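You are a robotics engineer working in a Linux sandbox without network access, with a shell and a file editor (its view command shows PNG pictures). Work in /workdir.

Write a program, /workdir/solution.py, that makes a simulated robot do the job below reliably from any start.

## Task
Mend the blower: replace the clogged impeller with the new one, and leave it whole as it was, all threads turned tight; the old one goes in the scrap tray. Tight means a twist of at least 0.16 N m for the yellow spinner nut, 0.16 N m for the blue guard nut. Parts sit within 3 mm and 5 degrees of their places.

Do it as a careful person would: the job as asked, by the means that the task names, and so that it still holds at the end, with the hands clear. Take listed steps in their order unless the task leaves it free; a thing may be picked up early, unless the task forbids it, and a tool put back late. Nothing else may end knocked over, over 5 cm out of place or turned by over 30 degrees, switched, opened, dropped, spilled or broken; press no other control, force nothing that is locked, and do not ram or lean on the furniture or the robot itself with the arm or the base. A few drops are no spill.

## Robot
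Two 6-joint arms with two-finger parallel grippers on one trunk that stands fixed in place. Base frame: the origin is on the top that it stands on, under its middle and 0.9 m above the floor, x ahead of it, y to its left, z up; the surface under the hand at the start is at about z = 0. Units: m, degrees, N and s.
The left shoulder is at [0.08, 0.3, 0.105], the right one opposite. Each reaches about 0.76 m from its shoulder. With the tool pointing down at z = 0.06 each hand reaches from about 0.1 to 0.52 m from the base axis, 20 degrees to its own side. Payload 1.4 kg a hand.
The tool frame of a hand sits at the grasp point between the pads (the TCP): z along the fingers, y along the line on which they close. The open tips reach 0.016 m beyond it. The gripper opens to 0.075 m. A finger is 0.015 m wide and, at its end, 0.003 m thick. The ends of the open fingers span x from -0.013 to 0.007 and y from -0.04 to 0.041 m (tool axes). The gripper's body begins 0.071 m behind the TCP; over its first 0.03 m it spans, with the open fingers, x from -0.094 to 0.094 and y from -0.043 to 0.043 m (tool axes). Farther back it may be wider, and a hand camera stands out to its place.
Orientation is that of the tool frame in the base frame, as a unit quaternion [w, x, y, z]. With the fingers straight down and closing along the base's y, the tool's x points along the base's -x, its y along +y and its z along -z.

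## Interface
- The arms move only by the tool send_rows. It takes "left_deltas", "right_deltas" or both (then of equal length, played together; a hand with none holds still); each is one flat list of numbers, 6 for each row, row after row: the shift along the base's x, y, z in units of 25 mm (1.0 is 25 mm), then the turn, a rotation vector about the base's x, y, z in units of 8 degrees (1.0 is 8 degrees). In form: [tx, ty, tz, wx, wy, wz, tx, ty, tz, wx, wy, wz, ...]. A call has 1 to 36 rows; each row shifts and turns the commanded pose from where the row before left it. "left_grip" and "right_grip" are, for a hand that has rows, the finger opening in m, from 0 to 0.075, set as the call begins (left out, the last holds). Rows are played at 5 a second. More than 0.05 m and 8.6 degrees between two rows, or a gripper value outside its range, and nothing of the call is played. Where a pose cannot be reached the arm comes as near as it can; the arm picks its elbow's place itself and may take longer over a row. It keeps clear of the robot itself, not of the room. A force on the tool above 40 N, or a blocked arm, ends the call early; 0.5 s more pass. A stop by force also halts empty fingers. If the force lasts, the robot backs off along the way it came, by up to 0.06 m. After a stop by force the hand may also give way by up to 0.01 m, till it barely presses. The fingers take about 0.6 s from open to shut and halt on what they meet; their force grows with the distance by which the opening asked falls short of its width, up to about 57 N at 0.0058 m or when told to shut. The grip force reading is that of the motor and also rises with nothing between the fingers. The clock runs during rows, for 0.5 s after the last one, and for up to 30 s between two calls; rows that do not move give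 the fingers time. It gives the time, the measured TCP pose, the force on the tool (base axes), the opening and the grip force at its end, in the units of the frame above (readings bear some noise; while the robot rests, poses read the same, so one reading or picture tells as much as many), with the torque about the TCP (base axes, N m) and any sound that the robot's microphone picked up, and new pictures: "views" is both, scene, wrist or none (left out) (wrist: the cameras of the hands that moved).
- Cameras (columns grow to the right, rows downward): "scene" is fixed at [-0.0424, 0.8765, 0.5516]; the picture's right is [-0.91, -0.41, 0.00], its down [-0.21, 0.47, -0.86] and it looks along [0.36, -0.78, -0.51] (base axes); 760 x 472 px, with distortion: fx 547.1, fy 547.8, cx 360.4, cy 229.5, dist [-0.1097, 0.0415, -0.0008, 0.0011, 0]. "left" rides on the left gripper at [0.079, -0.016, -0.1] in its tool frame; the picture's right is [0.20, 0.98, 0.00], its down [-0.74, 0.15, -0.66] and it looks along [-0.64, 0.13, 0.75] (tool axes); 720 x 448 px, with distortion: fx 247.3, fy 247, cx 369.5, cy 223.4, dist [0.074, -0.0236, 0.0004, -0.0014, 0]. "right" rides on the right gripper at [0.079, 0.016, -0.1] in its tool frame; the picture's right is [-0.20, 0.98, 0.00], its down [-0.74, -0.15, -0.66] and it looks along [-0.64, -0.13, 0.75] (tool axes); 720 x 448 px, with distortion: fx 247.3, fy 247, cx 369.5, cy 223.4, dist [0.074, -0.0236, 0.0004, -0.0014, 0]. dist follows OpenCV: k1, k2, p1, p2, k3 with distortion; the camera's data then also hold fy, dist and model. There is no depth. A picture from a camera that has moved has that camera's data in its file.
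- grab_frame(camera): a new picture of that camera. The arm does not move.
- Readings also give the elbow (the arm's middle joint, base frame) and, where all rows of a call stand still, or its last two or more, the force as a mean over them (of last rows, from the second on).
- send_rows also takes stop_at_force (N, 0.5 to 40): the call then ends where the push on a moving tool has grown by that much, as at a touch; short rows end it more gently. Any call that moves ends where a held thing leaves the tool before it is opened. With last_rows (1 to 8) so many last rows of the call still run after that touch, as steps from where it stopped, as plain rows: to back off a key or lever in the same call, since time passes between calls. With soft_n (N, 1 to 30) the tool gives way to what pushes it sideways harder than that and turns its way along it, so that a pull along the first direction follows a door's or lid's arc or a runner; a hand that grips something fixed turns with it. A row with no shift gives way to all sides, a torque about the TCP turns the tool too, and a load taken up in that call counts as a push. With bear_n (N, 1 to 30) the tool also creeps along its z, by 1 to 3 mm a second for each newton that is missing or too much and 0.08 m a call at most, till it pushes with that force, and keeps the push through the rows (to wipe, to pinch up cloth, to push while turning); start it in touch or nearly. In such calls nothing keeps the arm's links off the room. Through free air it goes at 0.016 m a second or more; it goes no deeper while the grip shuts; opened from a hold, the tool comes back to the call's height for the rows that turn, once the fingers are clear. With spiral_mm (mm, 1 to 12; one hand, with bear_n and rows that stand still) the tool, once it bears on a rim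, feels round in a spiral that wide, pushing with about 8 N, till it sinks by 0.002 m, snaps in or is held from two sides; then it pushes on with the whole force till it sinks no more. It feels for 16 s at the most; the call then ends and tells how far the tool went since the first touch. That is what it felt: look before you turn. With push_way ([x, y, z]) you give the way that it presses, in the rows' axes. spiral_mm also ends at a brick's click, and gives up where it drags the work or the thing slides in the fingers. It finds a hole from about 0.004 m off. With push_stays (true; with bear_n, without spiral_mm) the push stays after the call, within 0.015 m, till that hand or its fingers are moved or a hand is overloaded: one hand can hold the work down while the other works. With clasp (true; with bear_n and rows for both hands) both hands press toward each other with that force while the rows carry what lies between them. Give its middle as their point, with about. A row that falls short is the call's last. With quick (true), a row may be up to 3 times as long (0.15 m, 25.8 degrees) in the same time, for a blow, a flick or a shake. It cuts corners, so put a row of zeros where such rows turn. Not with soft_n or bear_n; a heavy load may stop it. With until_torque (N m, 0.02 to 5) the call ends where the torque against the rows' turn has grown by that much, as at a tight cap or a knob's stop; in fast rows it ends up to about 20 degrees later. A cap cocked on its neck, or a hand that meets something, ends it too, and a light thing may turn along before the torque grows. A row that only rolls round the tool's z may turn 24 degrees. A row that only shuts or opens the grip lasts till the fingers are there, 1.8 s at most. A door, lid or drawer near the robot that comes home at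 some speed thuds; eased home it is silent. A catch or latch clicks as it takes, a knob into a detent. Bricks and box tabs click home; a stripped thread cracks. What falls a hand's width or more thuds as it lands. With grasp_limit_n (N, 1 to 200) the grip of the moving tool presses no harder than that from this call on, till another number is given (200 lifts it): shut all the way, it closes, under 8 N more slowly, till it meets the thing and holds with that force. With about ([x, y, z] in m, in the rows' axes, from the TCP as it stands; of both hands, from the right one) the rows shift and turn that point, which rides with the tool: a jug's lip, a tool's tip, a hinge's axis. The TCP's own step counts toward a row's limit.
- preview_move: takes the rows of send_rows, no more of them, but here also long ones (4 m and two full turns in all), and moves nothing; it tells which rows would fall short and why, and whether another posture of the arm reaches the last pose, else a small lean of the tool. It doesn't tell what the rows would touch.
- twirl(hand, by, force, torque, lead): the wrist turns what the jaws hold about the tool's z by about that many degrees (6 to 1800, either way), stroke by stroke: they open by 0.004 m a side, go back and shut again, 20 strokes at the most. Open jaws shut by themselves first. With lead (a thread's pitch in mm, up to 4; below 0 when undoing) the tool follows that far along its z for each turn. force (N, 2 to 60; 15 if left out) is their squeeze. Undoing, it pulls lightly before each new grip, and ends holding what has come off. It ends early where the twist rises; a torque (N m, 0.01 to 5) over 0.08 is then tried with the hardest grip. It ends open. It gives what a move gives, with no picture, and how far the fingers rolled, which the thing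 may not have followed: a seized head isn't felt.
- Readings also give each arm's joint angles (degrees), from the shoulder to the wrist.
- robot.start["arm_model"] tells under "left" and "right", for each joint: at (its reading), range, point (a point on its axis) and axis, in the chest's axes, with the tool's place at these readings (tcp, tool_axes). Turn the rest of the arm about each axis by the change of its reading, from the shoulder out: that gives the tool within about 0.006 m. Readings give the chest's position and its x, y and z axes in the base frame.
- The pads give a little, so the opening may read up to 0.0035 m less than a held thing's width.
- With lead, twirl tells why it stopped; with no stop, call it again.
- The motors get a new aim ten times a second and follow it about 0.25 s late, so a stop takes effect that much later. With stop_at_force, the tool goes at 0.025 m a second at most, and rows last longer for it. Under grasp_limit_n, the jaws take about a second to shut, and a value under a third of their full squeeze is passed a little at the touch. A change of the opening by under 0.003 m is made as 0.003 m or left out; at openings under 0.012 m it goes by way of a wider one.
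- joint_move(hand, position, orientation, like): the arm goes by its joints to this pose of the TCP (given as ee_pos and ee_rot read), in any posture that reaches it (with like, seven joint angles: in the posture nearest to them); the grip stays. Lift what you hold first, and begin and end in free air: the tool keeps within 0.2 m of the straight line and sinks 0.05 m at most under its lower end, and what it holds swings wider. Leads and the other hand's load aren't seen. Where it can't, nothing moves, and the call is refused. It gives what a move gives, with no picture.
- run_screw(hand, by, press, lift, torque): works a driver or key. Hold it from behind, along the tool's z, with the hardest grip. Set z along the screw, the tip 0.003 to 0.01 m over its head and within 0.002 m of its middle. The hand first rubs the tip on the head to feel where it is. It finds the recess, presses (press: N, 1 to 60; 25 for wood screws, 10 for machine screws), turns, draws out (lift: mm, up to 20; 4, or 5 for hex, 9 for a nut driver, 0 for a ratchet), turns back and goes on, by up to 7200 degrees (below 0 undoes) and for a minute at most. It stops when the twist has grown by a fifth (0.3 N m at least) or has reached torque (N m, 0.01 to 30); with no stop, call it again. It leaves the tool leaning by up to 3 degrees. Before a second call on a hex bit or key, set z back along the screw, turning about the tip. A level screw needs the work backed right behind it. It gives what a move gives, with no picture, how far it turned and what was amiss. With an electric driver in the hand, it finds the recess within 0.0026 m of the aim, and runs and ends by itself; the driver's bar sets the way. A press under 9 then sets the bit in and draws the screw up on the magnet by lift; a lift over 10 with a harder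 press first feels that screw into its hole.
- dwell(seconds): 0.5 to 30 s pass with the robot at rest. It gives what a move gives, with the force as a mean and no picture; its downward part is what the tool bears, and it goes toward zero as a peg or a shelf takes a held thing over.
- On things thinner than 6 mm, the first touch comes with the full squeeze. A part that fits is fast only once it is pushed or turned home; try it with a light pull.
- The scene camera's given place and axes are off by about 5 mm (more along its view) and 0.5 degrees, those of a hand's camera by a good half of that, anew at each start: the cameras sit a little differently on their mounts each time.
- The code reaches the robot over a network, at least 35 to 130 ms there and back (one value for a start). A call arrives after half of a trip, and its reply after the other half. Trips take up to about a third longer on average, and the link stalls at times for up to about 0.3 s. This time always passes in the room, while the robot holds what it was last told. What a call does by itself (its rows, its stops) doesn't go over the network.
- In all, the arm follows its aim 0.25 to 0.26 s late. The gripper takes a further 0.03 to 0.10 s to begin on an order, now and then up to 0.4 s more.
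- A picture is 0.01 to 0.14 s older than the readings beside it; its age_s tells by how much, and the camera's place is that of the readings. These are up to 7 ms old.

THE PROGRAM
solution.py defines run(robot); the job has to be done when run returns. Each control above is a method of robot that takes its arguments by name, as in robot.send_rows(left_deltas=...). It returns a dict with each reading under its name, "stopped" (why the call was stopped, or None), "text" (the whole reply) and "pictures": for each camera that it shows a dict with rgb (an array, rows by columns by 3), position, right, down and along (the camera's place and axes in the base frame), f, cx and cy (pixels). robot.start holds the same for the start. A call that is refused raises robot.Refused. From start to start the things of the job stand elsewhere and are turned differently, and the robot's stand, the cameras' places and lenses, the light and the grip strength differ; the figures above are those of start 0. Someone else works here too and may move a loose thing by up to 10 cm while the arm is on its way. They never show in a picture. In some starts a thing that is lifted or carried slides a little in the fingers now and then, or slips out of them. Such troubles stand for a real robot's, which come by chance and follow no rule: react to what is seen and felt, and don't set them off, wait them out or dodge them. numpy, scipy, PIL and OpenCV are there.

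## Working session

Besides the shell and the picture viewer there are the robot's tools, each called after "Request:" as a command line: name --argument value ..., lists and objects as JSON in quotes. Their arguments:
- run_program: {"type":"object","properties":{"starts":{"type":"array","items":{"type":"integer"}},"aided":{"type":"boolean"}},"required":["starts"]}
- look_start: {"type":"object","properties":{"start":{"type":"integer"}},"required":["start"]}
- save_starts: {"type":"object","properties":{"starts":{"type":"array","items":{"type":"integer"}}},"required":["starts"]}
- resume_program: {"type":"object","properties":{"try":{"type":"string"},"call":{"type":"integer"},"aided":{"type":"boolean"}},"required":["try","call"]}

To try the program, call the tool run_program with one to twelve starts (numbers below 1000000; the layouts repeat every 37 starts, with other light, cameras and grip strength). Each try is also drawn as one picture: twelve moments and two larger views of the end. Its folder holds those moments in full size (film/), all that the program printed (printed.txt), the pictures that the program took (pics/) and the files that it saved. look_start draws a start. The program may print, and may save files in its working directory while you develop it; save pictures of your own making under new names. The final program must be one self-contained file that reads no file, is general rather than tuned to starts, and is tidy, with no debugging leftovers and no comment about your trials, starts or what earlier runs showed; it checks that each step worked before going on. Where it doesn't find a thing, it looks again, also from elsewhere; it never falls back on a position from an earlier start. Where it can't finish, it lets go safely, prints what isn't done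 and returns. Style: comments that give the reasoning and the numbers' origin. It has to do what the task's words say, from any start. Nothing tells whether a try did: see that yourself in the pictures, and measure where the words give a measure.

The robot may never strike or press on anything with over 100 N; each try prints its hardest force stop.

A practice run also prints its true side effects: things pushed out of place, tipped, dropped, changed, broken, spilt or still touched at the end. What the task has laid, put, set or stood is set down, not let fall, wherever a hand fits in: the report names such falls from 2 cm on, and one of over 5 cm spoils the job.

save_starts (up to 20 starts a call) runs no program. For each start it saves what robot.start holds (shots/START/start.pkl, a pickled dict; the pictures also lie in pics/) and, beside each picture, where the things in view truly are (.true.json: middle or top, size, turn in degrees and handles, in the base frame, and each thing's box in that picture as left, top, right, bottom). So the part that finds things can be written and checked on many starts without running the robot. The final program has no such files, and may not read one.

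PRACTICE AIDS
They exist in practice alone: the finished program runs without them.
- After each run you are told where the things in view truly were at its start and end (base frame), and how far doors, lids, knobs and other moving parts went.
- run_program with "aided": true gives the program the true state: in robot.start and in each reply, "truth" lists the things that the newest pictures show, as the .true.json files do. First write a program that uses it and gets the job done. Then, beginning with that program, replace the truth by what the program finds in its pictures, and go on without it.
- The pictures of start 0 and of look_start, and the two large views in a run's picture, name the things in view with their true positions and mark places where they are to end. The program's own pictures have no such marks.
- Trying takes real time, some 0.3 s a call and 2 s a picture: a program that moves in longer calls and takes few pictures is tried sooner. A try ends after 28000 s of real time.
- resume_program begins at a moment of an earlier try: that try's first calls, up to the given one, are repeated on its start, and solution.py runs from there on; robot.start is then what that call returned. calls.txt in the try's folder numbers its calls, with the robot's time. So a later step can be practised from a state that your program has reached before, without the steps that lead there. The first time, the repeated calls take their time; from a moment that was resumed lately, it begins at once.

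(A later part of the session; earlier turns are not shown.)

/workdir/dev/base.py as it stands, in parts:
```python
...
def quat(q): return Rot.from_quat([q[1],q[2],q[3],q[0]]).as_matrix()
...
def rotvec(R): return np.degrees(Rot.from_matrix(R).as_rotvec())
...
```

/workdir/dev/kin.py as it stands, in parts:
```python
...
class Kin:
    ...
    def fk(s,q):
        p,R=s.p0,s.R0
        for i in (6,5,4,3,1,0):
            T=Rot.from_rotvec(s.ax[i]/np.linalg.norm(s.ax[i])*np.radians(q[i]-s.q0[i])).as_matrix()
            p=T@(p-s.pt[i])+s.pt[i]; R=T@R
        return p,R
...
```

Request:
run_program --starts '[0]' --aided true

```text
start 0: the program ran to its end; ended at 32 s after 16 calls; force stops 0; side effects: none; picture: runs/004_start0/film.png
truly, at the start (base frame, m): spare hood blower middle [0.292, 0.127, 0.064], turned -51.0 degrees; new impeller middle [0.218, 0.414, 0.026], turned 67.0 degrees; grey inlet guard middle [0.284, 0.121, 0.128], turned -51.0 degrees; yellow spinner nut middle [0.284, 0.121, 0.093], turned -51.0 degrees; blue guard nut middle [0.221, 0.197, 0.129], turned -51.0 degrees; blue guard nut middle [0.346, 0.045, 0.129], turned -51.0 degrees; clogged impeller middle [0.284, 0.121, 0.075], turned -51.0 degrees; scrap tray top [0.437, 0.417, 0.004], turned -86.0 degrees; new grease filter middle [0.39, -0.293, 0.004], its own corners [[0.212, -0.033, 0.005], [0.212, -0.555, 0.005], [0.569, -0.555, 0.005], [0.569, -0.032, 0.005]], 100% lying open; new carbon filter middle [0.378, -0.305, 0.002], its own corners [[0.199, -0.045, 0.002], [0.2, -0.567, 0.002], [0.557, -0.567, 0.002], [0.558, -0.044, 0.002]], 100% lying open; scrap tray middle [0.437, 0.417, 0.015], turned -86.0 degrees; saucepan middle [0.635, 0.28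, 0.067], turned -90.0 degrees; scrubbing brush middle [0.665, -0.26, 0.042], turned -95.0 degrees; sponge middle [0.655, -0.393, 0.016]; washing-up liquid middle [0.68, -0.14, 0.113], turned -80.0 degrees; measuring jug middle [0.65, 0.56, 0.073], turned 110.0 degrees
truly, at the end (base frame, m): spare hood blower middle [0.292, 0.127, 0.064], turned -51.0 degrees; new impeller middle [0.218, 0.414, 0.026], turned 67.0 degrees; grey inlet guard middle [0.284, 0.121, 0.128], turned -51.0 degrees; yellow spinner nut middle [0.284, 0.121, 0.093], turned -51.0 degrees; blue guard nut middle [0.221, 0.197, 0.129], turned -51.0 degrees; clogged impeller middle [0.284, 0.121, 0.075], turned -51.0 degrees; new grease filter middle [0.39, -0.293, 0.004], its own corners [[0.212, -0.033, 0.005], [0.212, -0.555, 0.005], [0.569, -0.555, 0.005], [0.569, -0.032, 0.005]], 100% lying open; new carbon filter middle [0.378, -0.305, 0.002], its own corners [[0.199, -0.045, 0.002], [0.2, -0.567, 0.002], [0.557, -0.567, 0.002], [0.558, -0.044, 0.002]], 100% lying open; scrap tray middle [0.437, 0.417, 0.015], turned -86.0 degrees; scrubbing brush middle [0.665, -0.26, 0.042], turned -95.0 degrees; sponge middle [0.655, -0.393, 0.016]; washing-up liquid middle [0.68, -0.14, 0.113], turned -80.0 degrees; measuring jug middle [0.65, 0.56, 0.073], turned 110.0 degrees; saucepan middle [0.635, 0.28, 0.067], turned -90.0 degrees; top drawer unit drawer middle [0.157, -0.477, -0.122], slid to 0.0 (shut 0.0, open 0.475); dial middle [0.7, -0.05, 0.048], turned to 0.0 degrees (shut 0.0, open 355.0)
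truly, parts that move: top drawer unit drawer slides from 0 (shut) to 475 (open) mm: 0 at the start, 0 to 0 on the way, 0 at the end; dial turns from 0 (shut) to 355 (open) degrees: 0 at the start, 0 to 0 on the way, 0 at the end
an', 'centre': [0.635, 0.28, 0.067], 'size': [0.345, 0.18, 0.133], 'yaw': -90.0, 'tilt': 0, 'foot_top_z': [0.0, 0.133], 'handles': [[0.635, 0.17, 0.116]]}, {'name': 'teaspoon', 'centre': [0.05, 0.12, 0.007], 'size': [0.14, 0.029, 0.014], 'yaw': -86.0, 'tilt': 0, 'foot_top_z': [0.0, 0.014], 'handles': [[0.049, 0.139, 0.007]]}]}
over t=6.2 p [0.3403 0.222  0.1581] dp [ 56.3 101.  -31.9] dR [ 2.7 -0.1 21.3] q [16.9  7.9  0.  87.8 77.5 92.4 -0.1] F [0.5 1.  0.6] M [-0.02  0.05  0.  ] w 0.0751 0.1 None
over t=8.6 p [0.342  0.2227 0.1367] dp [ 58.  101.7 -33.3] dR [ 3.4  3.  21.2] q [11.1 12.3  0.  88.1 81.9 94.5 52.3] F [-3.1  0.3 -2.5] M [ 0.   -0.03 -0.06] w 0.0751 0.0 None
nut t=10.8 p [0.2777 0.2989 0.1403] dp [ 56.7 101.9 -34.7] dR [ 4.6 -0.4 21.5] q [  4.7  -4.4   0.  105.2  77.   94.2  -5.9] F [ 1.1 -0.7  1.7] M [ 0.01 -0.01  0.06] w 0.0751 0.1 None
nut t=11.6 p [0.2775 0.2985 0.1252] dp [ 56.5 101.5 -34.8] dR [ 5.4 -1.3 21. ] q [  5.6  -2.5   0.  107.3  75.4  95.5  -5.4] F [1.  0.8 1.6] M [ 0.01  0.02 -0.04] w 0.0751 0.0 None
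nut t=14.3 p [0.279  0.2996 0.126 ] dp [ 58.  102.6 -34. ] dR [ 3.   4.5 21.1] q [ -7.2  -2.1   0.  106.8  80.   92.8  54.1] F [1.1 0.1 0.5] M [-0.02  0.   -0.04] w 0.0751 0.0 None
nut t=19.2 p [0.2787 0.2995 0.1264] dp [ 57.7 102.5 -33.6] dR [ 1.1 -5.3 21.4] q [ 13.1 -13.    0.  116.2  72.4  93.1 -65.6] F [ 1.9 -1.6  1.3] M [0.04 0.02 0.02] w 0.0751 0.1 None
imp t=23.8 p [0.2742 0.5152 0.116 ] dp [ 56.2 101.2 -34. ] dR [ 3.4  4.5 20.9] q [-44.   18.1   0.   85.9  77.8  95.3  11.9] F [-2.5 -2.3 -0.8] M [ 0.01 -0.03  0.  ] w 0.0751 0.1 None
imp t=24.9 p [0.2747 0.5149 0.0461] dp [ 56.7 100.9 -33.9] dR [ 3.5  4.5 20.9] q [-43.9  20.3   0.   99.   62.5  95.3  12. ] F [ 0.1 -0.5  0.8] M [ 0.01  0.02 -0.02] w 0.0751 0.0 None
imp t=26.9 p [0.2751 0.5147 0.0458] dp [ 57.1 100.7 -34.2] dR [ 3.2  4.4 21.1] q [-43.9  20.4   0.   98.9  62.6  95.1  12.2] F [1.  0.4 0.4] M [ 0.03 -0.01 -0.01] w 0.0 43.8 None
imp t=28.7 p [0.2751 0.5147 0.0458] dp [ 57.1 100.7 -34.2] dR [ 3.2  4.4 21.1] q [-43.9  20.4   0.   98.9  62.6  95.1  12.2] F [-1.   0.3 -0.8] M [0.04 0.02 0.01] w 0.0261 0.0 None
imp t=30.4 p [0.2751 0.5147 0.0458] dp [ 57.1 100.7 -34.2] dR [ 3.2  4.4 21.1] q [-43.9  20.4   0.   98.9  62.6  95.1  12.2] F [-0.2  0.1 -0.6] M [0.01 0.04 0.  ] w 0.0499 0.1 None
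imp t=32.2 p [0.3064 0.5303 0.0449] dp [ 56.4 100.3 -35.1] dR [ 3.4  4.3 20.9] q [-42.3  27.5   0.   89.   65.4  95.1  13.7] F [-1.7 -1.5 -0.2] M [ 0.03 -0.03 -0.01] w 0.0751 0.1 None
```

```bash
cd /workdir; ls runs/004_start0 runs/004_start0/pics; cut -c1-400 runs/004_start0/printed.txt | head -40; cut -c1-300 runs/004_start0/calls.txt
```

```text
runs/004_start0:
calls.txt
film
film.png
log.pkl
pics
printed.txt
solution.py

runs/004_start0/pics:
000_left.json
000_left.png
000_right.json
000_right.png
000_scene.json
000_scene.png
004_left.json
004_left.png
004_scene.json
004_scene.png
005_left.json
005_left.png
006_left.json
006_left.png
007_left.json
007_left.png
007_scene.json
007_scene.png
008_left.json
008_left.png
009_left.json
009_left.png
010_left.json
010_left.png
012_left.json
012_left.png
012_scene.json
012_scene.png
013_left.json
013_left.png
013_scene.json
013_scene.png
014_left.json
014_left.png
014_scene.json
014_scene.png
015_left.json
015_left.png
015_scene.json
015_scene.png
016_left.json
016_left.png
016_scene.json
016_scene.png
017_left.json
017_left.png
<class 'list'> [{'name': 'spare hood blower', 'centre': [0.292, 0.127, 0.064], 'size': [0.22, 0.179, 0.128], 'yaw': -51.0, 'tilt': 0, 'foot_top_z': [0.0, 0.128]}, {'name': 'new impeller', 'centre': [0.218, 0.414, 0.026], 'size': [0.104, 0.104, 0.052], 'yaw': 67.0, 'tilt': 0, 'foot_top_z': [0.0, 0.052]}, {'name': 'grey inlet guard', 'centre': [0.284, 0.121, 0.128], 'size': [0.22, 0.174, 0.024], 'ya
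up t=1.4 p [0.3836 0.2991 0.2195] dp [  3.6  -0.9 -20.5] dR [-0.1  2.6  0.2] q [ 0.1 14.2  0.  65.5 87.9 89.9  0.3] F [ 0.7 -0.1 -1.1] M [0.   0.01 0.  ] w 0.0751 0.0 None
still t=2.5 p [0.3836 0.2991 0.2195] dp [  3.6  -0.9 -20.5] dR [-0.1  2.6  0.2] q [ 0.1 14.2  0.  65.4 87.9 89.9  0.3] F [ 0.6  0.1 -0.1] M [-0.01 -0.01  0.01] w 0.0751 0.1 None
still t=3.7 p [0.3836 0.2991 0.2196] dp [  3.6  -0.9 -20.4] dR [-0.1  2.6  0.2] q [ 0.1 14.2  0.  65.4 87.9 89.9  0.3] F [ 0.  -1.  -0.6] M [ 0.   -0.02  0.04] w 0.0751 0.0 None
over t=5.0 p [0.3417 0.2211 0.2286] dp [ 57.7 100.1 -31.4] dR [ 0.9  1.6 21.6] q [15.6  6.8  0.  72.3 87.7 89.8 -0.8] F [ 3.2 -1.1  1.8] M [0.02 0.   0.04] w 0.0751 0.0 None
clock: 5.0
left_ee_pos: [0.3417, 0.2211, 0.2286]
left_ee_rot: [0.114, 0.142, 0.983, -0.016]
left_wrist_force: [3.2, -1.1, 1.8]
left_moment: [0.02, 0.0, 0.04]
left_gripper_width: 0.0751
left_gripper_force: 0.0
left_joint angles: [15.6, 6.8, 0.0, 72.3, 87.7, 89.8, -0.8]
left_elbow: [0.109, 0.286, 0.367]
left hand out of reach, approached as far as the arm can: row 4 (row 4: joint 4 at its end (1 is at the shoulder); short by 0.03 m and 5.0 degrees)
right_ee_pos: [0.397, -0.2977, 0.1311]
right_ee_rot: [-0.002, 0.001, 1.0, 0.001]
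right_wrist_force: [-0.4, -0.3, 0.4]
right_moment: [0.01, -0.01, 0.0]
right_gripper_width: 0.0751
right_gripper_force: 0.1
right_joint angles: [0.3, 24.9, 0.0, 72.8, 82.6, 89.9, 0.3]
right_elbow: [0.191, -0.2991, 0.345]
left joints allow a turn about the tool's z of: [120.0, -120.0]
chest position: [0.0001, 0.0001, 0.105]
chest axes: [[1.0, 0.0, 0.0], [0.0, 1.0, 0.0], [0.0, 0.0, 1.0]]
{'stopped': None, 'clock': 5.0, 'left_ee_pos': [0.3417, 0.2211, 0.2286], 'left_ee_rot': [0.114, 0.142, 0.983, -0.016], 'left_wrist_force': [3.2, -1.1, 1.8], 'left_moment': [0.02, 0.0, 0.04], 'left_gripper_width': 0.0751, 'left_gripper_force': 0.0, 'left_joint angles': [15.6, 6.8, 0.0, 72.3, 87.7, 89.8, -0.8], 'left_elbow': [0.109, 0.286, 0.367], 'left hand out of reach, approached as far as the ar
over t=6.2 p [0.3403 0.222  0.1581] dp [ 56.3 101.  -31.9] dR [ 2.7 -0.1 21.3] q [16.9  7.9  0.  87.8 77.5 92.4 -0.1] F [0.5 1.  0.6] M [-0.02  0.05  0.  ] w 0.0751 0.1 None
over t=8.6 p [0.342  0.2227 0.1367] dp [ 58.  101.7 -33.3] dR [ 3.4  3.  21.2] q [11.1 12.3  0.  88.1 81.9 94.5 52.3] F [-3.1  0.3 -2.5] M [ 0.   -0.03 -0.06] w 0.0751 0.0 None
nut t=10.8 p [0.2777 0.2989 0.1403] dp [ 56.7 101.9 -34.7] dR [ 4.6 -0.4 21.5] q [  4.7  -4.4   0.  105.2  77.   94.2  -5.9] F [ 1.1 -0.7  1.7] M [ 0.01 -0.01  0.06] w 0.0751 0.1 None
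nut t=11.6 p [0.2775 0.2985 0.1252] dp [ 56.5 101.5 -34.8] dR [ 5.4 -1.3 21. ] q [  5.6  -2.5   0.  107.3  75.4  95.5  -5.4] F [1.  0.8 1.6] M [ 0.01  0.02 -0.04] w 0.0751 0.0 None
nut t=14.3 p [0.279  0.2996 0.126 ] dp [ 58.  102.6 -34. ] dR [ 3.   4.5 21.1] q [ -7.2  -2.1   0.  106.8  80.   92.8  54.1] F [1.1 0.1 0.5] M [-0.02  0.   -0.04] w 0.0751 0.0 None
nut t=19.2 p [0.2787 0.2995 0.1264] dp [ 57.7 102.5 -33.6] dR [ 1.1 -5.3 21.4] q [ 13.1 -13.    0.  116.2  72.4  93.1 -65.6] F [ 1.9 -1.6  1.3] M [0.04 0.02 0.02] w 0.0751 0.1 None
imp t=23.8 p [0.2742 0.5152 0.116 ] dp [ 56.2 101.2 -34. ] dR [ 3.4  4.5 20.9] q [-44.   18.1   0.   85.9  77.8  95.3  11.9] F [-2.5 -2.3 -0.8] M [ 0.01 -0.03  0.  ] w 0.0751 0.1 None
imp t=24.9 p [0.2747 0.5149 0.0461] dp [ 56.7 100.9 -33.9] dR [ 3.5  4.5 20.9] q [-43.9  20.3   0.   99.   62.5  95.3  12. ] F [ 0.1 -0.5  0.8] M [ 0.01  0.02 -0.02] w 0.0751 0.0 None
imp t=26.9 p [0.2751 0.5147 0.0458] dp [ 57.1 100.7 -34.2] dR [ 3.2  4.4 21.1] q [-43.9  20.4   0.   98.9  62.6  95.1  12.2] F [1.  0.4 0.4] M [ 0.03 -0.01 -0.01] w 0.0 43.8 None
imp t=28.7 p [0.2751 0.5147 0.0458] dp [ 57.1 100.7 -34.2] dR [ 3.2  4.4 21.1] q [-43.9  20.4   0.   98.9  62.6  95.1  12.2] F [-1.   0.3 -0.8] M [0.04 0.02 0.01] w 0.0261 0.0 None
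imp t=30.4 p [0.2751 0.5147 0.0458] dp [ 57.1 100.7 -34.2] dR [ 3.2  4.4 21.1] q [-43.9  20.4   0.   98.9  62.6  95.1  12.2] F [-0.2  0.1 -0.6] M [0.01 0.04 0.  ] w 0.0499 0.1 None
imp t=32.2 p [0.3064 0.5303 0.0449] dp [ 56.4 100.3 -35.1] dR [ 3.4  4.3 20.9] q [-42.3  27.5   0.   89.   65.4  95.1  13.7] F [-1.7 -1.5 -0.2] M [ 0.03 -0.03 -0.01] w 0.0751 0.1 None
1 1.4 s send_rows
2 2.5 s send_rows
3 3.7 s send_rows
4 5.0 s send_rows
5 6.2 s send_rows
6 8.6 s send_rows
7 10.8 s send_rows
8 11.6 s send_rows
9 14.3 s send_rows
10 19.2 s send_rows
11 23.8 s send_rows
12 24.9 s send_rows
13 26.9 s send_rows
14 28.7 s send_rows
15 30.4 s send_rows
16 32.2 s send_rows
```

View /workdir/runs/004_start0/film.png

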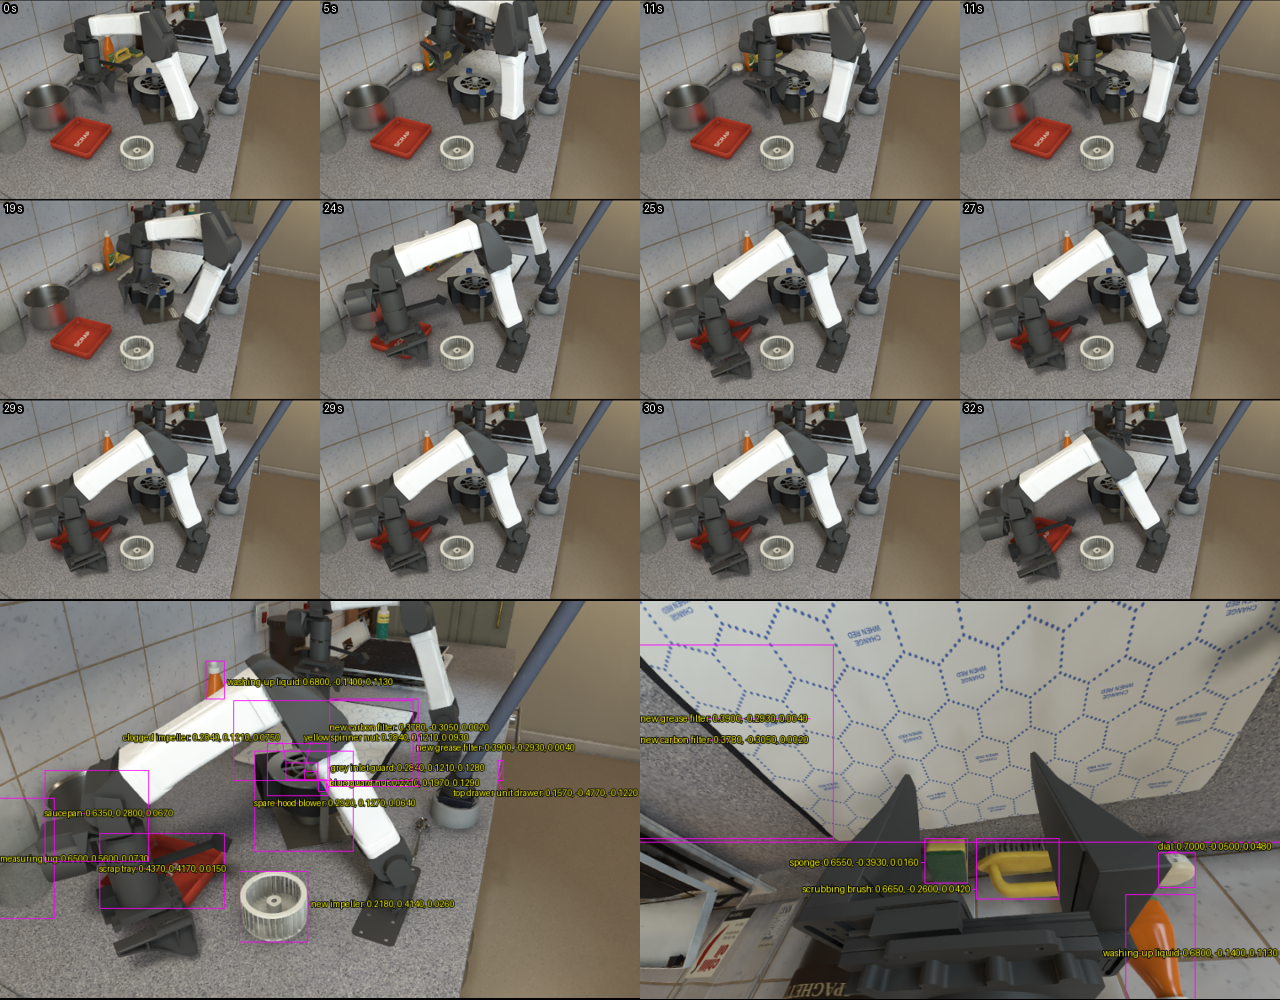

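```bash
cd /workdir; cat > dev/mont.py <<'E'
import sys,cv2,numpy as np,os
# mont.py out cols scale files...
out,cols,sc=sys.argv[1],int(sys.argv[2]),float(sys.argv[3]); ims=[]
for f in sys.argv[4:]:
    im=cv2.imread(f); im=cv2.resize(im,(int(720*sc),int(448*sc)),interpolation=cv2.INTER_AREA if sc<1 else cv2.INTER_CUBIC)
    cv2.putText(im,os.path.basename(f)[:-4],(4,16),0,0.55,(0,255,255),2); ims.append(im)
while len(ims)%cols: ims.append(ims[0]*0)
cv2.imwrite(out,np.vstack([np.hstack(ims[i:i+cols]) for i in range(0,len(ims),cols)]),[1,92])
E
cd runs/004_start0/pics; python3 /workdir/dev/mont.py /workdir/dev/m.jpg 2 1 004_left.png 006_left.png 010_left.png 014_left.png 015_left.png 016_left.png
```

```text
(no output)
```

View /workdir/dev/m.jpg

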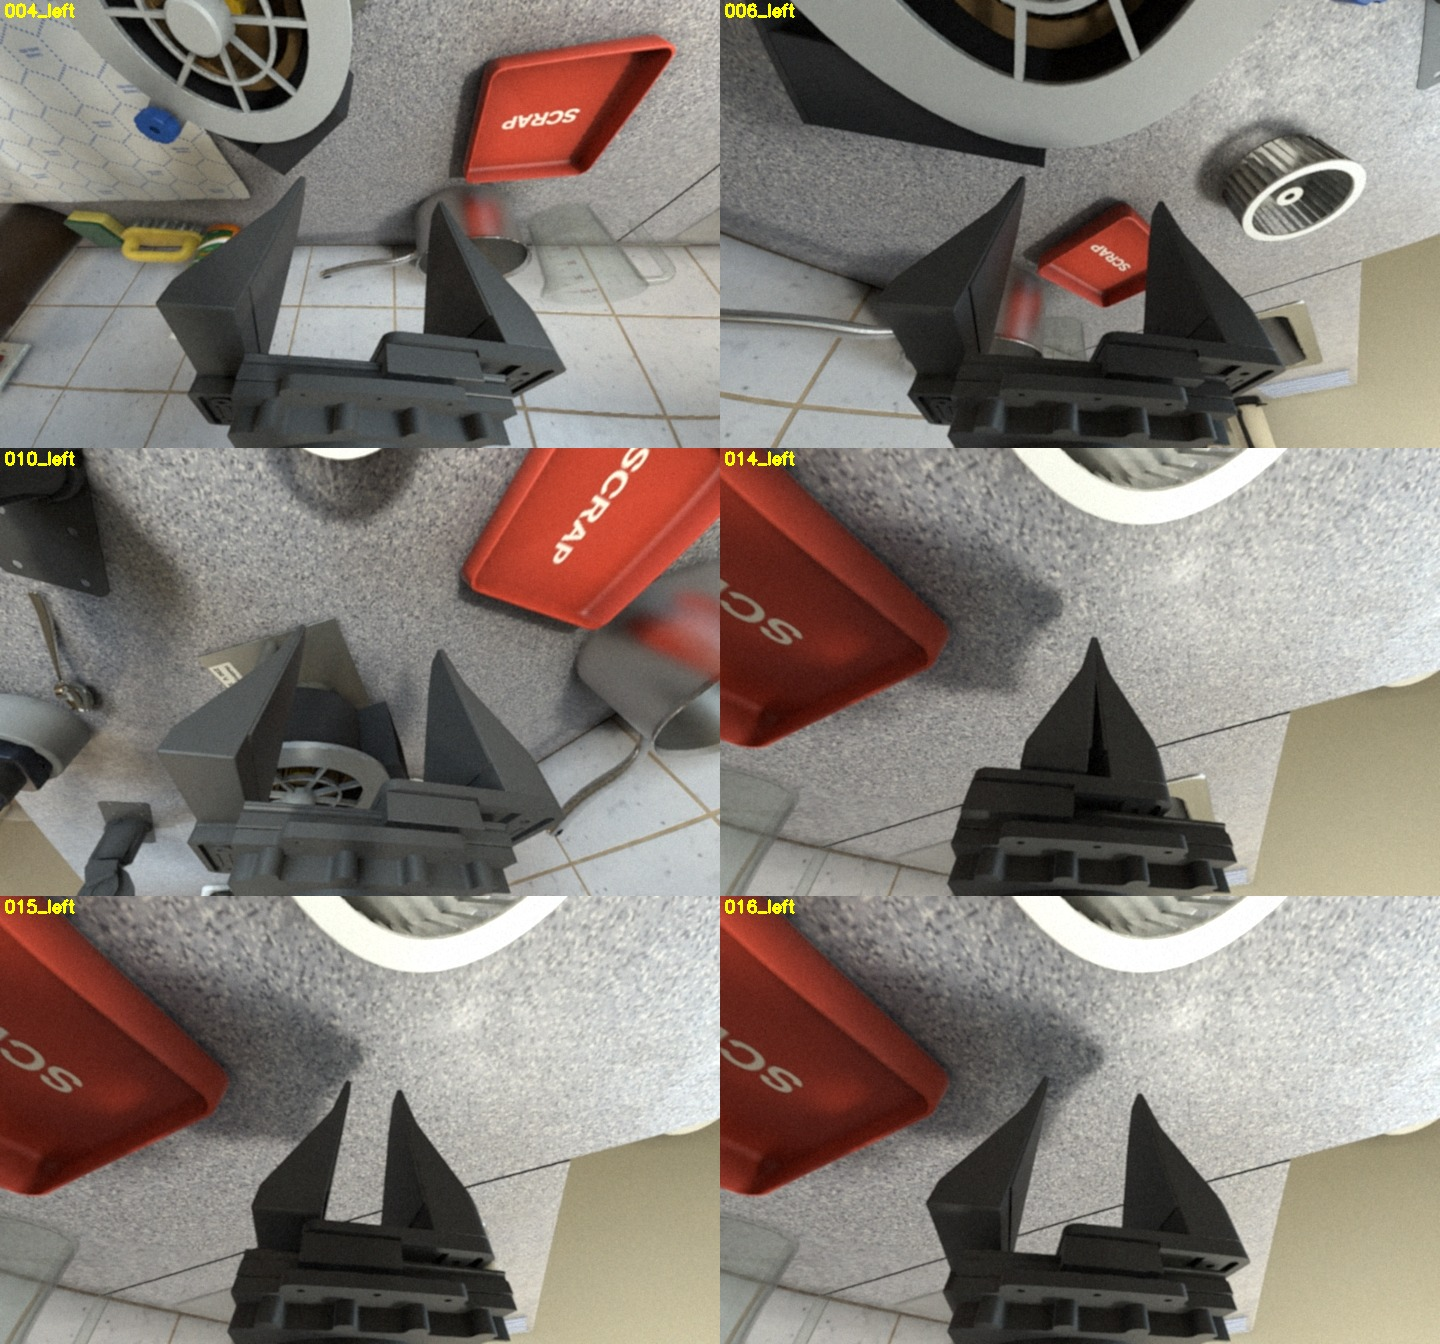

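```bash
cd /workdir; cat > dev/t.py <<'E'
import sys; sys.path.insert(0,'dev')
from kin import *; from base import *
L=pickle.load(open('runs/004_start0/log.pkl','rb'))
K=Kin(L[0]['arm_model']['left'],np.array(L[0]['chest position']))
print(L[1]['text'])
for r in L:
    p,R=K.fk(np.array(r['left_joint angles']))
    Rm=quat(r['left_ee_rot'])
    s=''
    if 'left' in r['pictures']:
        c=r['pictures']['left']; Rc=np.array([c['right'],c['down'],c['along']]).T
        s=str(np.round(Rm.T@(c['position']-r['left_ee_pos']),4))+str(np.round(rotvec(Rm.T@Rc),2))+str(c['age_s'])
    print(np.round((p-r['left_ee_pos'])*1000,1),np.round(rotvec(R@Rm.T),2),s)
print([k for k in L[4]]); print(L[4]['truth'][0], L[4]['pictures']['left'].keys())
for s in range(0,40,4):
    st=pickle.load(open(f'shots/{s}/start.pkl','rb'))
    for h in ('left','right'):
        c=st['pictures'][h]; Rm=quat(st[h+'_ee_rot']); Rc=np.array([c['right'],c['down'],c['along']]).T
        print(s,h,np.round(Rm.T@(c['position']-st[h+'_ee_pos']),4),np.round(rotvec(Rm.T@Rc),2),c['f'],c['fy'],c['cx'],c['cy'],c['dist'],c['model'])
    c=st['pictures']['scene']; print(c['f'],c['cx'],c['dist'],c['model'])
E
python3 dev/t.py; cat runs/004_start0/pics/004_left.json
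```

```text
clock: 1.4
left_ee_pos: [0.3836, 0.2991, 0.2195]
left_ee_rot: [0.108, -0.002, 0.994, -0.001]
left_wrist_force: [0.7, -0.1, -1.1]
left_moment: [0.0, 0.01, 0.0]
left_gripper_width: 0.0751
left_gripper_force: 0.0
left_joint angles: [0.1, 14.2, 0.0, 65.5, 87.9, 89.9, 0.3]
left_elbow: [0.1449, 0.3001, 0.3609]
left hand out of reach, approached as far as the arm can: row 4 (row 4: joint 4 at its end (1 is at the shoulder); short by 0.02 m and 2.0 degrees)
right_ee_pos: [0.397, -0.2977, 0.1311]
right_ee_rot: [-0.002, 0.001, 1.0, 0.001]
right_wrist_force: [0.4, 0.0, -0.5]
right_moment: [0.03, 0.0, 0.01]
right_gripper_width: 0.0751
right_gripper_force: 0.0
right_joint angles: [0.3, 24.9, 0.0, 72.8, 82.6, 89.9, 0.3]
right_elbow: [0.191, -0.2991, 0.345]
left joints allow a turn about the tool's z of: [120.0, -120.0]
chest position: [0.0001, 0.0001, 0.105]
chest axes: [[1.0, 0.0, 0.0], [0.0, 1.0, 0.0], [0.0, 0.0, 1.0]]
[-0.1 -0.2  0. ] [ 0.03  0.12 -0.01] [ 0.0785 -0.0162 -0.0989][-34.28 -27.93  74.71]0.029
[ 0.2 -0.1  0.2] [-0.03  0.   -0.04] 
[ 0.5 -0.1  0.6] [-0.03 -0.1  -0.04] 
[ 0.5 -0.1  0.5] [-0.03 -0.1  -0.04] 
[ 0.2  0.3 -0.1] [-0.06  0.04  0.01] [ 0.0788 -0.0161 -0.0988][-34.23 -27.98  74.61]0.018
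[0.1 0.3 0.2] [ 0.01  0.04 -0.02] [ 0.0786 -0.0159 -0.0988][-34.27 -27.95  74.72]0.02
[-0.1  0.1 -0.2] [0.08 0.09 0.01] [ 0.0783 -0.0164 -0.0986][-34.37 -27.89  74.71]0.033
[ 0.1 -0.  -0. ] [-0.03 -0.09  0.05] [ 0.0786 -0.0165 -0.0988][-34.33 -28.03  74.62]0.023
[-0.5  0.4  0. ] [-0.01 -0.04  0.03] [ 0.0788 -0.0159 -0.0987][-34.39 -28.03  74.65]0.026
[-0.2  0.5 -0.2] [0.07 0.03 0.05] [ 0.0785 -0.0163 -0.0985][-34.39 -27.92  74.67]0.048
[-0.2 -0.  -0.3] [-0.02 -0.05 -0.04] [ 0.0791 -0.0166 -0.0984][-34.47 -28.01  74.69]0.035
[-0.   0.4 -0. ] [ 0.01 -0.01 -0.08] [ 0.0783 -0.0161 -0.0989][-34.36 -27.97  74.76]0.022
[0.2 0.5 0. ] [-0.08 -0.07 -0.08] [ 0.0782 -0.016  -0.0989][-34.2  -28.    74.74]0.023
[0.3 0.2 0.2] [ 0.02  0.03 -0.08] [ 0.0782 -0.0164 -0.0989][-34.32 -27.88  74.74]0.034
[0.3 0.2 0.2] [ 0.02  0.03 -0.08] [ 0.0781 -0.0164 -0.0989][-34.31 -27.9   74.74]0.025
[0.3 0.2 0.2] [ 0.02  0.03 -0.08] [ 0.0781 -0.0164 -0.0989][-34.31 -27.91  74.73]0.049
[ 0.2  0.  -0.3] [-0.    0.    0.02] [ 0.0783 -0.0166 -0.0987][-34.29 -27.95  74.65]0.05
['stopped', 'text', 'clock', 'left_ee_pos', 'left_ee_rot', 'left_wrist_force', 'left_moment', 'left_gripper_width', 'left_gripper_force', 'left_joint angles', 'left_elbow', 'left hand out of reach, approached as far as the arm can', 'right_ee_pos', 'right_ee_rot', 'right_wrist_force', 'right_moment', 'right_gripper_width', 'right_gripper_force', 'right_joint angles', 'right_elbow', "left joints allow a turn about the tool's z of", 'chest position', 'chest axes', 'truth', 'pictures']
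{'name': 'spare hood blower', 'centre': [0.292, 0.127, 0.064], 'size': [0.22, 0.179, 0.128], 'yaw': -51.0, 'tilt': 0, 'foot_top_z': [0.0, 0.128]} dict_keys(['position', 'right', 'down', 'along', 'f', 'cx', 'cy', 'fy', 'dist', 'model', 'age_s', 'rgb'])
0 left [ 0.0785 -0.0162 -0.0989] [-34.28 -27.93  74.71] 247.3 247.0 369.5 223.4 [ 0.074  -0.0236  0.0004 -0.0014  0.    ] radial
0 right [ 0.0783  0.0157 -0.1004] [-29.49 -36.22  96.76] 247.3 247.0 369.5 223.4 [ 0.074  -0.0236  0.0004 -0.0014  0.    ] radial
547.1 360.4 [-0.1097  0.0415 -0.0008  0.0011  0.    ] radial
4 left [ 0.0789 -0.0163 -0.099 ] [-34.28 -27.94  74.77] 247.3 247.0 369.5 223.4 [ 0.074  -0.0236  0.0004 -0.0014  0.    ] radial
4 right [ 0.079   0.0165 -0.1003] [-29.4  -36.29  96.79] 247.3 247.0 369.5 223.4 [ 0.074  -0.0236  0.0004 -0.0014  0.    ] radial
594.6 360.4 [-0.1097  0.0415 -0.0008  0.0011  0.    ] radial
8 left [ 0.0796 -0.0165 -0.0978] [-34.36 -27.91  74.68] 247.3 247.0 369.5 223.4 [ 0.074  -0.0236  0.0004 -0.0014  0.    ] radial
8 right [ 0.0792  0.0161 -0.1002] [-29.51 -36.22  96.7 ] 247.3 247.0 369.5 223.4 [ 0.074  -0.0236  0.0004 -0.0014  0.    ] radial
514.0 360.4 [-0.1097  0.0415 -0.0008  0.0011  0.    ] radial
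12 left [ 0.0785 -0.0167 -0.0983] [-34.4  -27.94  74.63] 247.3 247.0 369.5 223.4 [ 0.074  -0.0236  0.0004 -0.0014  0.    ] radial
12 right [ 0.0788  0.0152 -0.1005] [-29.46 -36.17  96.81] 247.3 247.0 369.5 223.4 [ 0.074  -0.0236  0.0004 -0.0014  0.    ] radial
519.8 360.4 [-0.1097  0.0415 -0.0008  0.0011  0.    ] radial
16 left [ 0.0788 -0.0166 -0.0979] [-34.22 -27.91  74.75] 247.3 247.0 369.5 223.4 [ 0.074  -0.0236  0.0004 -0.0014  0.    ] radial
16 right [ 0.0794  0.016  -0.1005] [-29.39 -36.24  96.8 ] 247.3 247.0 369.5 223.4 [ 0.074  -0.0236  0.0004 -0.0014  0.    ] radial
569.4 360.4 [-0.1097  0.0415 -0.0008  0.0011  0.    ] radial
20 left [ 0.0786 -0.0166 -0.0981] [-34.41 -28.1   74.65] 247.3 247.0 369.5 223.4 [ 0.074  -0.0236  0.0004 -0.0014  0.    ] radial
20 right [ 0.0792  0.0155 -0.1004] [-29.57 -36.3   96.84] 247.3 247.0 369.5 223.4 [ 0.074  -0.0236  0.0004 -0.0014  0.    ] radial
510.1 360.4 [-0.1097  0.0415 -0.0008  0.0011  0.    ] radial
24 left [ 0.0787 -0.0162 -0.0981] [-34.37 -27.95  74.72] 247.3 247.0 369.5 223.4 [ 0.074  -0.0236  0.0004 -0.0014  0.    ] radial
24 right [ 0.0777  0.0165 -0.1007] [-29.49 -36.35  96.77] 247.3 247.0 369.5 223.4 [ 0.074  -0.0236  0.0004 -0.0014  0.    ] radial
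594.6 360.4 [-0.1097  0.0415 -0.0008  0.0011  0.    ] radial
28 left [ 0.0788 -0.0161 -0.0986] [-34.39 -27.98  74.62] 247.3 247.0 369.5 223.4 [ 0.074  -0.0236  0.0004 -0.0014  0.    ] radial
28 right [ 0.0786  0.0173 -0.1   ] [-29.55 -36.3   96.78] 247.3 247.0 369.5 223.4 [ 0.074  -0.0236  0.0004 -0.0014  0.    ] radial
594.6 360.4 [-0.1097  0.0415 -0.0008  0.0011  0.    ] radial
32 left [ 0.0787 -0.0166 -0.0988] [-34.4  -28.04  74.79] 247.3 247.0 369.5 223.4 [ 0.074  -0.0236  0.0004 -0.0014  0.    ] radial
32 right [ 0.0791  0.0156 -0.1004] [-29.53 -36.34  96.81] 247.3 247.0 369.5 223.4 [ 0.074  -0.0236  0.0004 -0.0014  0.    ] radial
457.4 360.4 [-0.1097  0.0415 -0.0008  0.0011  0.    ] radial
36 left [ 0.0792 -0.0165 -0.0982] [-34.21 -27.93  74.7 ] 247.3 247.0 369.5 223.4 [ 0.074  -0.0236  0.0004 -0.0014  0.    ] radial
36 right [ 0.0789  0.0169 -0.1005] [-29.31 -36.29  96.76] 247.3 247.0 369.5 223.4 [ 0.074  -0.0236  0.0004 -0.0014  0.    ] radial
493.0 360.4 [-0.1097  0.0415 -0.0008  0.0011  0.    ] radial
{"position": [0.2419, 0.2337, 0.3067], "right": [0.0869, 0.9951, -0.0477], "down": [0.5897, -0.0128, 0.8075], "along": [0.803, -0.0982, -0.5878], "f": 247.3, "cx": 369.5, "cy": 223.4, "fy": 247.0, "dist": [0.074, -0.0236, 0.0004, -0.0014, 0], "model": "radial", "age_s": 0.018}
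```

```bash
cd /workdir; cat > dev/base.py <<'E'
import numpy as np, pickle, cv2
from scipy.spatial.transform import Rotation as Rot
def quat(q): return Rot.from_quat([q[1],q[2],q[3],q[0]]).as_matrix()
def rv(v): return cv2.Rodrigues(np.radians(np.array(v,float)))[0]
def rotvec(R): return np.degrees(Rot.from_matrix(R).as_rotvec())
def down(yaw,lean=0): return rv([0,0,yaw])@rv([0,-lean,0])@np.diag([-1.,1,-1])
J=[0,1,3,4,5,6]
class Kin:
    def __init__(s,m,chest):
        s.q0=np.array(m['at'])[J]; s.rng=np.array(m['range'])[J]; s.pt=(np.array(m['point'])+chest)[J]; s.ax=np.array(m['axis'])[J]
        s.ax/=np.linalg.norm(s.ax,axis=1)[:,None]
        s.p0=np.array(m['tcp'])+chest; s.R0=Rot.from_matrix(np.array(m['tool_axes']).T).as_matrix()
    def fk(s,q,jac=False):
        R,t=np.eye(3),np.zeros(3); P,A=[],[]
        for i in range(6):
            P.append(R@s.pt[i]+t); A.append(R@s.ax[i])
            T=rv(s.ax[i]*(q[i]-s.q0[i])); t=t+R@(s.pt[i]-T@s.pt[i]); R=R@T
        p=R@s.p0+t
        if jac: return p,R@s.R0,np.vstack([np.cross(A,p-np.array(P)).T,np.array(A).T])
        return p,R@s.R0
    def ik(s,p,R):
        d=p-s.pt[0]; az=np.degrees(np.arctan2(d[1],d[0])); yaw=np.degrees(np.arctan2(-R[0,1],R[1,1]))
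        q=np.array([az*s.ax[0][2],15,90,75,90,((yaw-az+180)%360-180)*s.ax[5][2]])
        for _ in range(30):
            pp,RR,Jm=s.fk(q,True); e=np.r_[p-pp,np.radians(rotvec(R@RR.T))]
            if np.abs(e).max()<1e-5: return q
            dq=np.degrees(np.linalg.solve(Jm.T@Jm+1e-6*np.eye(6),Jm.T@e)); q=q+dq*min(1,20/np.abs(dq).max())
        return None
    def ok(s,q,m=2.): return q is not None and np.all(q>s.rng[:,0]+m) and np.all(q<s.rng[:,1]-m) and q[2]>30
    def az(s,p): return np.degrees(np.arctan2(p[1]-s.pt[0][1],p[0]-s.pt[0][0]))
    def leaned(s,p,R,m=3.):
        a=np.radians(s.az(p)); ax=np.array([np.sin(a),-np.cos(a),0])
        for l in np.arange(0,70,0.5):
            RR=rv(ax*l)@R
            if s.ok(s.ik(p,RR),m): return RR
LOG=[]
class Arm:
    def __init__(s,robot,h,model=None):
        s.robot,s.h=robot,h; s.take(robot.start); s.cp,s.cR=s.p.copy(),s.R.copy()
        s.K=Kin(robot.start['arm_model'][h] if model is None else model[h],np.array(robot.start['chest position']))
    def take(s,r):
        h=s.h; s.r=r
        s.p=np.array(r[h+'_ee_pos']); s.R=quat(r[h+'_ee_rot']); s.q=np.array(r[h+'_joint angles'])[J]; s.F=np.array(r[h+'_wrist_force']); s.M=np.array(r[h+'_moment']); s.w=r[h+'_gripper_width']; s.gf=r[h+'_gripper_force']
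        LOG.append(r); return r
    def sync(s): s.cp,s.cR=s.p.copy(),s.R.copy()
    def extra(s):
        std=('clock','left_ee','right_ee','left_wr','right_wr','left_mo','right_mo','left_gr','right_gr','left_jo','right_jo','left_el','right_el','chest','left joints','right joints')
        return ' | '.join(l for l in s.r['text'].split('\n') if not l.startswith(std))
    def show(s,tag=''):
        print('#%d'%(len(LOG)-1),tag,'t=%.1f'%s.r['clock'],'p',s.p,'dp',np.round((s.p-s.cp)*1000,1),'dR',np.round(rotvec(s.R@s.cR.T),1),'q',s.q,'F',s.F,'M',s.M,'w',s.w,s.gf,s.r['stopped'],s.extra())
    def rows(s,rows,grip=None,**k):
        a={s.h+'_deltas':[float(x) for r in rows for x in r]}
        if grip is not None: a[s.h+'_grip']=grip
        return s.take(s.robot.send_rows(**a,**k))
    def path(s,poses,hold=0,**k):
        rows=[]
        for p,R in poses:
            rows.append(np.r_[(p-s.cp)/0.025,rotvec(R@s.cR.T)/8]); s.cp,s.cR=p,R
        r=s.rows(rows+[np.zeros(6)]*hold,**k)
        if r['stopped'] or 'out of reach' in r['text']: s.sync()
        return r
    def line(s,p,R=None,step=0.03,turn=7.,**k):
        R=s.cR if R is None else R; p=np.array(p,float)
        d=p-s.cp; w=rotvec(R@s.cR.T)
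        n=int(max(1,np.ceil(np.linalg.norm(d)/step),np.ceil(np.linalg.norm(w)/turn)))
        return s.path([(s.cp+d*i/n,rv(w*i/n)@s.cR) for i in range(1,n+1)],**k)
    def go(s,p,R,**k):
        p=np.array(p,float); R=s.K.leaned(p,R); q1=s.K.ik(p,R); q0=s.K.ik(s.cp,s.cR)
        n=1
        while True:
            P=[s.K.fk(q0+(q1-q0)*i/n) for i in range(n+1)]
            if all(np.linalg.norm(a[0]-b[0])<0.035 and np.linalg.norm(rotvec(a[1]@b[1].T))<8 for a,b in zip(P,P[1:])): break
            n+=1
        return s.path(P[1:],**k)
def truth(r,name): return [t for t in r['truth'] if t['name']==name and 'centre' in t]
def save(): pickle.dump(LOG,open('log.pkl','wb'))
E
cat > dev/e2.py <<'E'
def run(robot):
    L=Arm(robot,'left')
    g=np.array([0.284,0.121,0.]); n1=np.array([0.221,0.197,0]); n2=np.array([0.346,0.045,0]); im=np.array([0.218,0.414,0])
    Z=lambda z:np.array([0,0,z])
    def go(p,dyaw,tag,lean=0,**k):
        L.go(p,down(L.K.az(p)+dyaw,lean),**{'views':'wrist','hold':2,**k}); L.show(tag)
    go(np.array([0.36,0.3,0.22]),0,'up',views='none')
    go(g*0.7+[0.018,0.09,0.24],0,'high')
    go(g+Z(0.2),0,'g')
    go(g+Z(0.17),0,'g')
    go(g+Z(0.17),60,'g')
    go(g+Z(0.17),100,'g')
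    go(g+Z(0.17),0,'g')
    go(g+Z(0.17),-60,'g')
    go(g+Z(0.17),-100,'g')
    go(g+Z(0.17),0,'g')
    go(n2+Z(0.175),0,'n2')
    go(n2+Z(0.165),60,'n2')
    go(n2+Z(0.165),-60,'n2')
    go(g+Z(0.18),0,'g')
    go(n1+Z(0.17),0,'n1')
    go(n1+Z(0.16),0,'n1',views='both')
    go(n1+Z(0.16),60,'n1')
    go(n1+Z(0.16),-60,'n1')
    go(im+Z(0.17),0,'imp')
    go(im+Z(0.1),0,'imp')
    go(im+Z(0.08),0,'imp',views='both')
    go(im+[0.04,0.03,0.08],0,'imp')
    go(im+[0.0,0.0,0.08],60,'imp')
    go(im+[0.0,0.0,0.08],-60,'imp')
    save()
E
cat dev/base.py dev/e2.py > solution.py
```

```text
(no output)
```

Request:
run_program --starts '[0]' --aided true

```text
start 0: the program ran to its end; ended at 59 s after 24 calls; force stops 0; side effects: none; picture: runs/005_start0/film.png
truly, at the start (base frame, m): spare hood blower middle [0.292, 0.127, 0.064], turned -51.0 degrees; new impeller middle [0.218, 0.414, 0.026], turned 67.0 degrees; grey inlet guard middle [0.284, 0.121, 0.128], turned -51.0 degrees; yellow spinner nut middle [0.284, 0.121, 0.093], turned -51.0 degrees; blue guard nut middle [0.221, 0.197, 0.129], turned -51.0 degrees; blue guard nut middle [0.346, 0.045, 0.129], turned -51.0 degrees; clogged impeller middle [0.284, 0.121, 0.075], turned -51.0 degrees; scrap tray top [0.437, 0.417, 0.004], turned -86.0 degrees; new grease filter middle [0.39, -0.293, 0.004], its own corners [[0.212, -0.033, 0.005], [0.212, -0.555, 0.005], [0.569, -0.555, 0.005], [0.569, -0.032, 0.005]], 100% lying open; new carbon filter middle [0.378, -0.305, 0.002], its own corners [[0.199, -0.045, 0.002], [0.2, -0.567, 0.002], [0.557, -0.567, 0.002], [0.558, -0.044, 0.002]], 100% lying open; scrap tray middle [0.437, 0.417, 0.015], turned -86.0 degrees; saucepan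 middle [0.635, 0.28, 0.067], turned -90.0 degrees; scrubbing brush middle [0.665, -0.26, 0.042], turned -95.0 degrees; sponge middle [0.655, -0.393, 0.016]; washing-up liquid middle [0.68, -0.14, 0.113], turned -80.0 degrees; measuring jug middle [0.65, 0.56, 0.073], turned 110.0 degrees
truly, at the end (base frame, m): spare hood blower middle [0.292, 0.127, 0.064], turned -51.0 degrees; new impeller middle [0.218, 0.414, 0.026], turned 67.0 degrees; grey inlet guard middle [0.284, 0.121, 0.128], turned -51.0 degrees; yellow spinner nut middle [0.284, 0.121, 0.093], turned -51.0 degrees; blue guard nut middle [0.221, 0.197, 0.129], turned -51.0 degrees; blue guard nut middle [0.346, 0.045, 0.129], turned -51.0 degrees; clogged impeller middle [0.284, 0.121, 0.075], turned -51.0 degrees; scrap tray top [0.437, 0.417, 0.004], turned -86.0 degrees; new grease filter middle [0.39, -0.293, 0.004], its own corners [[0.212, -0.033, 0.005], [0.212, -0.555, 0.005], [0.569, -0.555, 0.005], [0.569, -0.032, 0.005]], 100% lying open; new carbon filter middle [0.378, -0.305, 0.002], its own corners [[0.199, -0.045, 0.002], [0.2, -0.567, 0.002], [0.557, -0.567, 0.002], [0.558, -0.044, 0.002]], 100% lying open; scrap tray middle [0.437, 0.417, 0.015], turned -86.0 degrees; scrubbing brush middle [0.665, -0.26, 0.042], turned -95.0 degrees; sponge middle [0.655, -0.393, 0.016]; washing-up liquid middle [0.68, -0.14, 0.113], turned -80.0 degrees; teaspoon middle [0.05, 0.12, 0.007], turned -86.0 degrees; top drawer unit drawer middle [0.157, -0.477, -0.122], slid to 0.0 (shut 0.0, open 0.475)
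truly, parts that move: top drawer unit drawer slides from 0 (shut) to 475 (open) mm: 0 at the start, 0 to 0 on the way, 0 at the end; dial turns from 0 (shut) to 355 (open) degrees: 0 at the start, 0 to 0 on the way, 0 at the end
6.0 p [0.2198 0.1972 0.171 ] dp [-1.2  0.2  1. ] dR [ 0.  -0.3 -0.2] q [ 32.9  -9.4 102.3  84.8  90.2   0. ] F [ 0.4 -1.2  1.3] M [ 0.   -0.01  0.  ] w 0.0751 0.0 None left_mean force: [0.31, -0.84, 0.81] | right_mean force: [0.14, 0.18, -0.01]
#16 n1 t=37.2 p [0.2191 0.1976 0.1603] dp [-1.9  0.6  0.3] dR [-0.1 -0.2 -0.2] q [ 32.8  -8.1 104.   83.9  90.1   0. ] F [ 0.4 -0.8  0.2] M [0.01 0.01 0.01] w 0.0751 0.1 None left_mean force: [1.13, -0.15, 0.89] | right_mean force: [0.52, -0.09, 0.39]
#17 n1 t=39.8 p [0.2219 0.1971 0.1601] dp [0.9 0.1 0.1] dR [-0.2 -0.2 -0.4] q [ 22.4 -11.6 107.   84.4  89.9  49.3] F [ 0.  -1.2  0.7] M [-0.03 -0.02  0.03] w 0.0751 0.0 None left_mean force: [0.58, 0.0, 0.38] | right_mean force: [0.34, -0.12, 0.16]
#18 n1 t=43.8 p [0.2206 0.1973 0.1597] dp [-0.4  0.3 -0.3] dR [ 0.2 -0.   0.4] q [ 42.9 -11.5 107.1  84.6  90.1 -49.5] F [-0.2  1.5  0.7] M [0.02 0.03 0.04] w 0.0751 0.0 None left_mean force: [-0.33, 0.8, -0.68] | right_mean force: [0.17, 0.36, 0.02]
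#19 imp t=48.2 p [0.2187 0.415  0.1717] dp [0.7 1.  1.7] dR [ 0.1 -0.  -0.2] q [-35.8  -7.5 100.7  85.2  90.1  -0.3] F [-0.3 -1.2 -1. ] M [0.05 0.02 0.  ] w 0.0751 0.0 None left_mean force: [-0.6, -0.92, -1.5] | right_mean force: [0.2, 0.1, -0.35]
#20 imp t=49.8 p [0.2178 0.4155 0.1004] dp [-0.2  1.5  0.4] dR [ 0.1 -0.2 -0.1] q [-36.2  -6.9 116.7  70.1  90.   -0.3] F [-0.1 -0.3  0.7] M [-0.02 -0.04 -0.01] w 0.0751 0.2 None left_mean force: [1.09, 0.07, 0.56] | right_mean force: [-0.27, 0.1, -0.04]
#21 imp t=50.9 p [0.2186 0.4161 0.0815] dp [0.6 2.1 1.5] dR [ 0.1 -0.2 -0.1] q [-36.2  -6.1 120.3  65.6  90.   -0.3] F [ 0.7 -0.2  1. ] M [ 0.03  0.01 -0.01] w 0.0751 0.1 None left_mean force: [-0.09, -0.32, 0.85] | right_mean force: [-0.36, 0.28, 0.13]
#22 imp t=52.3 p [0.2583 0.4453 0.0799] dp [ 0.3  1.3 -0.1] dR [ 0.1 -0.2 -0.3] q [-36.2   4.6 110.1  65.1  90.   -0.4] F [-0.6 -0.4  0.3] M [0.02 0.   0.  ] w 0.0751 0.1 None left_mean force: [-0.87, -0.59, -0.2] | right_mean force: [0.33, -0.15, 0.14]
#23 imp t=54.9 p [0.2183 0.4147 0.0804] dp [0.3 0.7 0.4] dR [ 0.2 -0.2 -0.4] q [-45.8 -10.5 124.3  66.1  90.   49.6] F [0.9 0.7 0.7] M [0.01 0.   0.03] w 0.0751 0.0 None left_mean force: [1.05, 0.85, 0.42] | right_mean force: [0.02, 0.18, -0.11]
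#24 imp t=58.8 p [0.2184 0.4149 0.0806] dp [0.4 0.9 0.6] dR [-0.1  0.1  0.3] q [-26.  -10.2 124.   66.4  90.  -49.9] F [1.4 1.2 0.5] M [0.01 0.03 0.  ] w 0.0751 0.1 None left_mean force: [1.24, 0.5, 0.52] | right_mean force: [-0.13, 0.16, 0.13]
```

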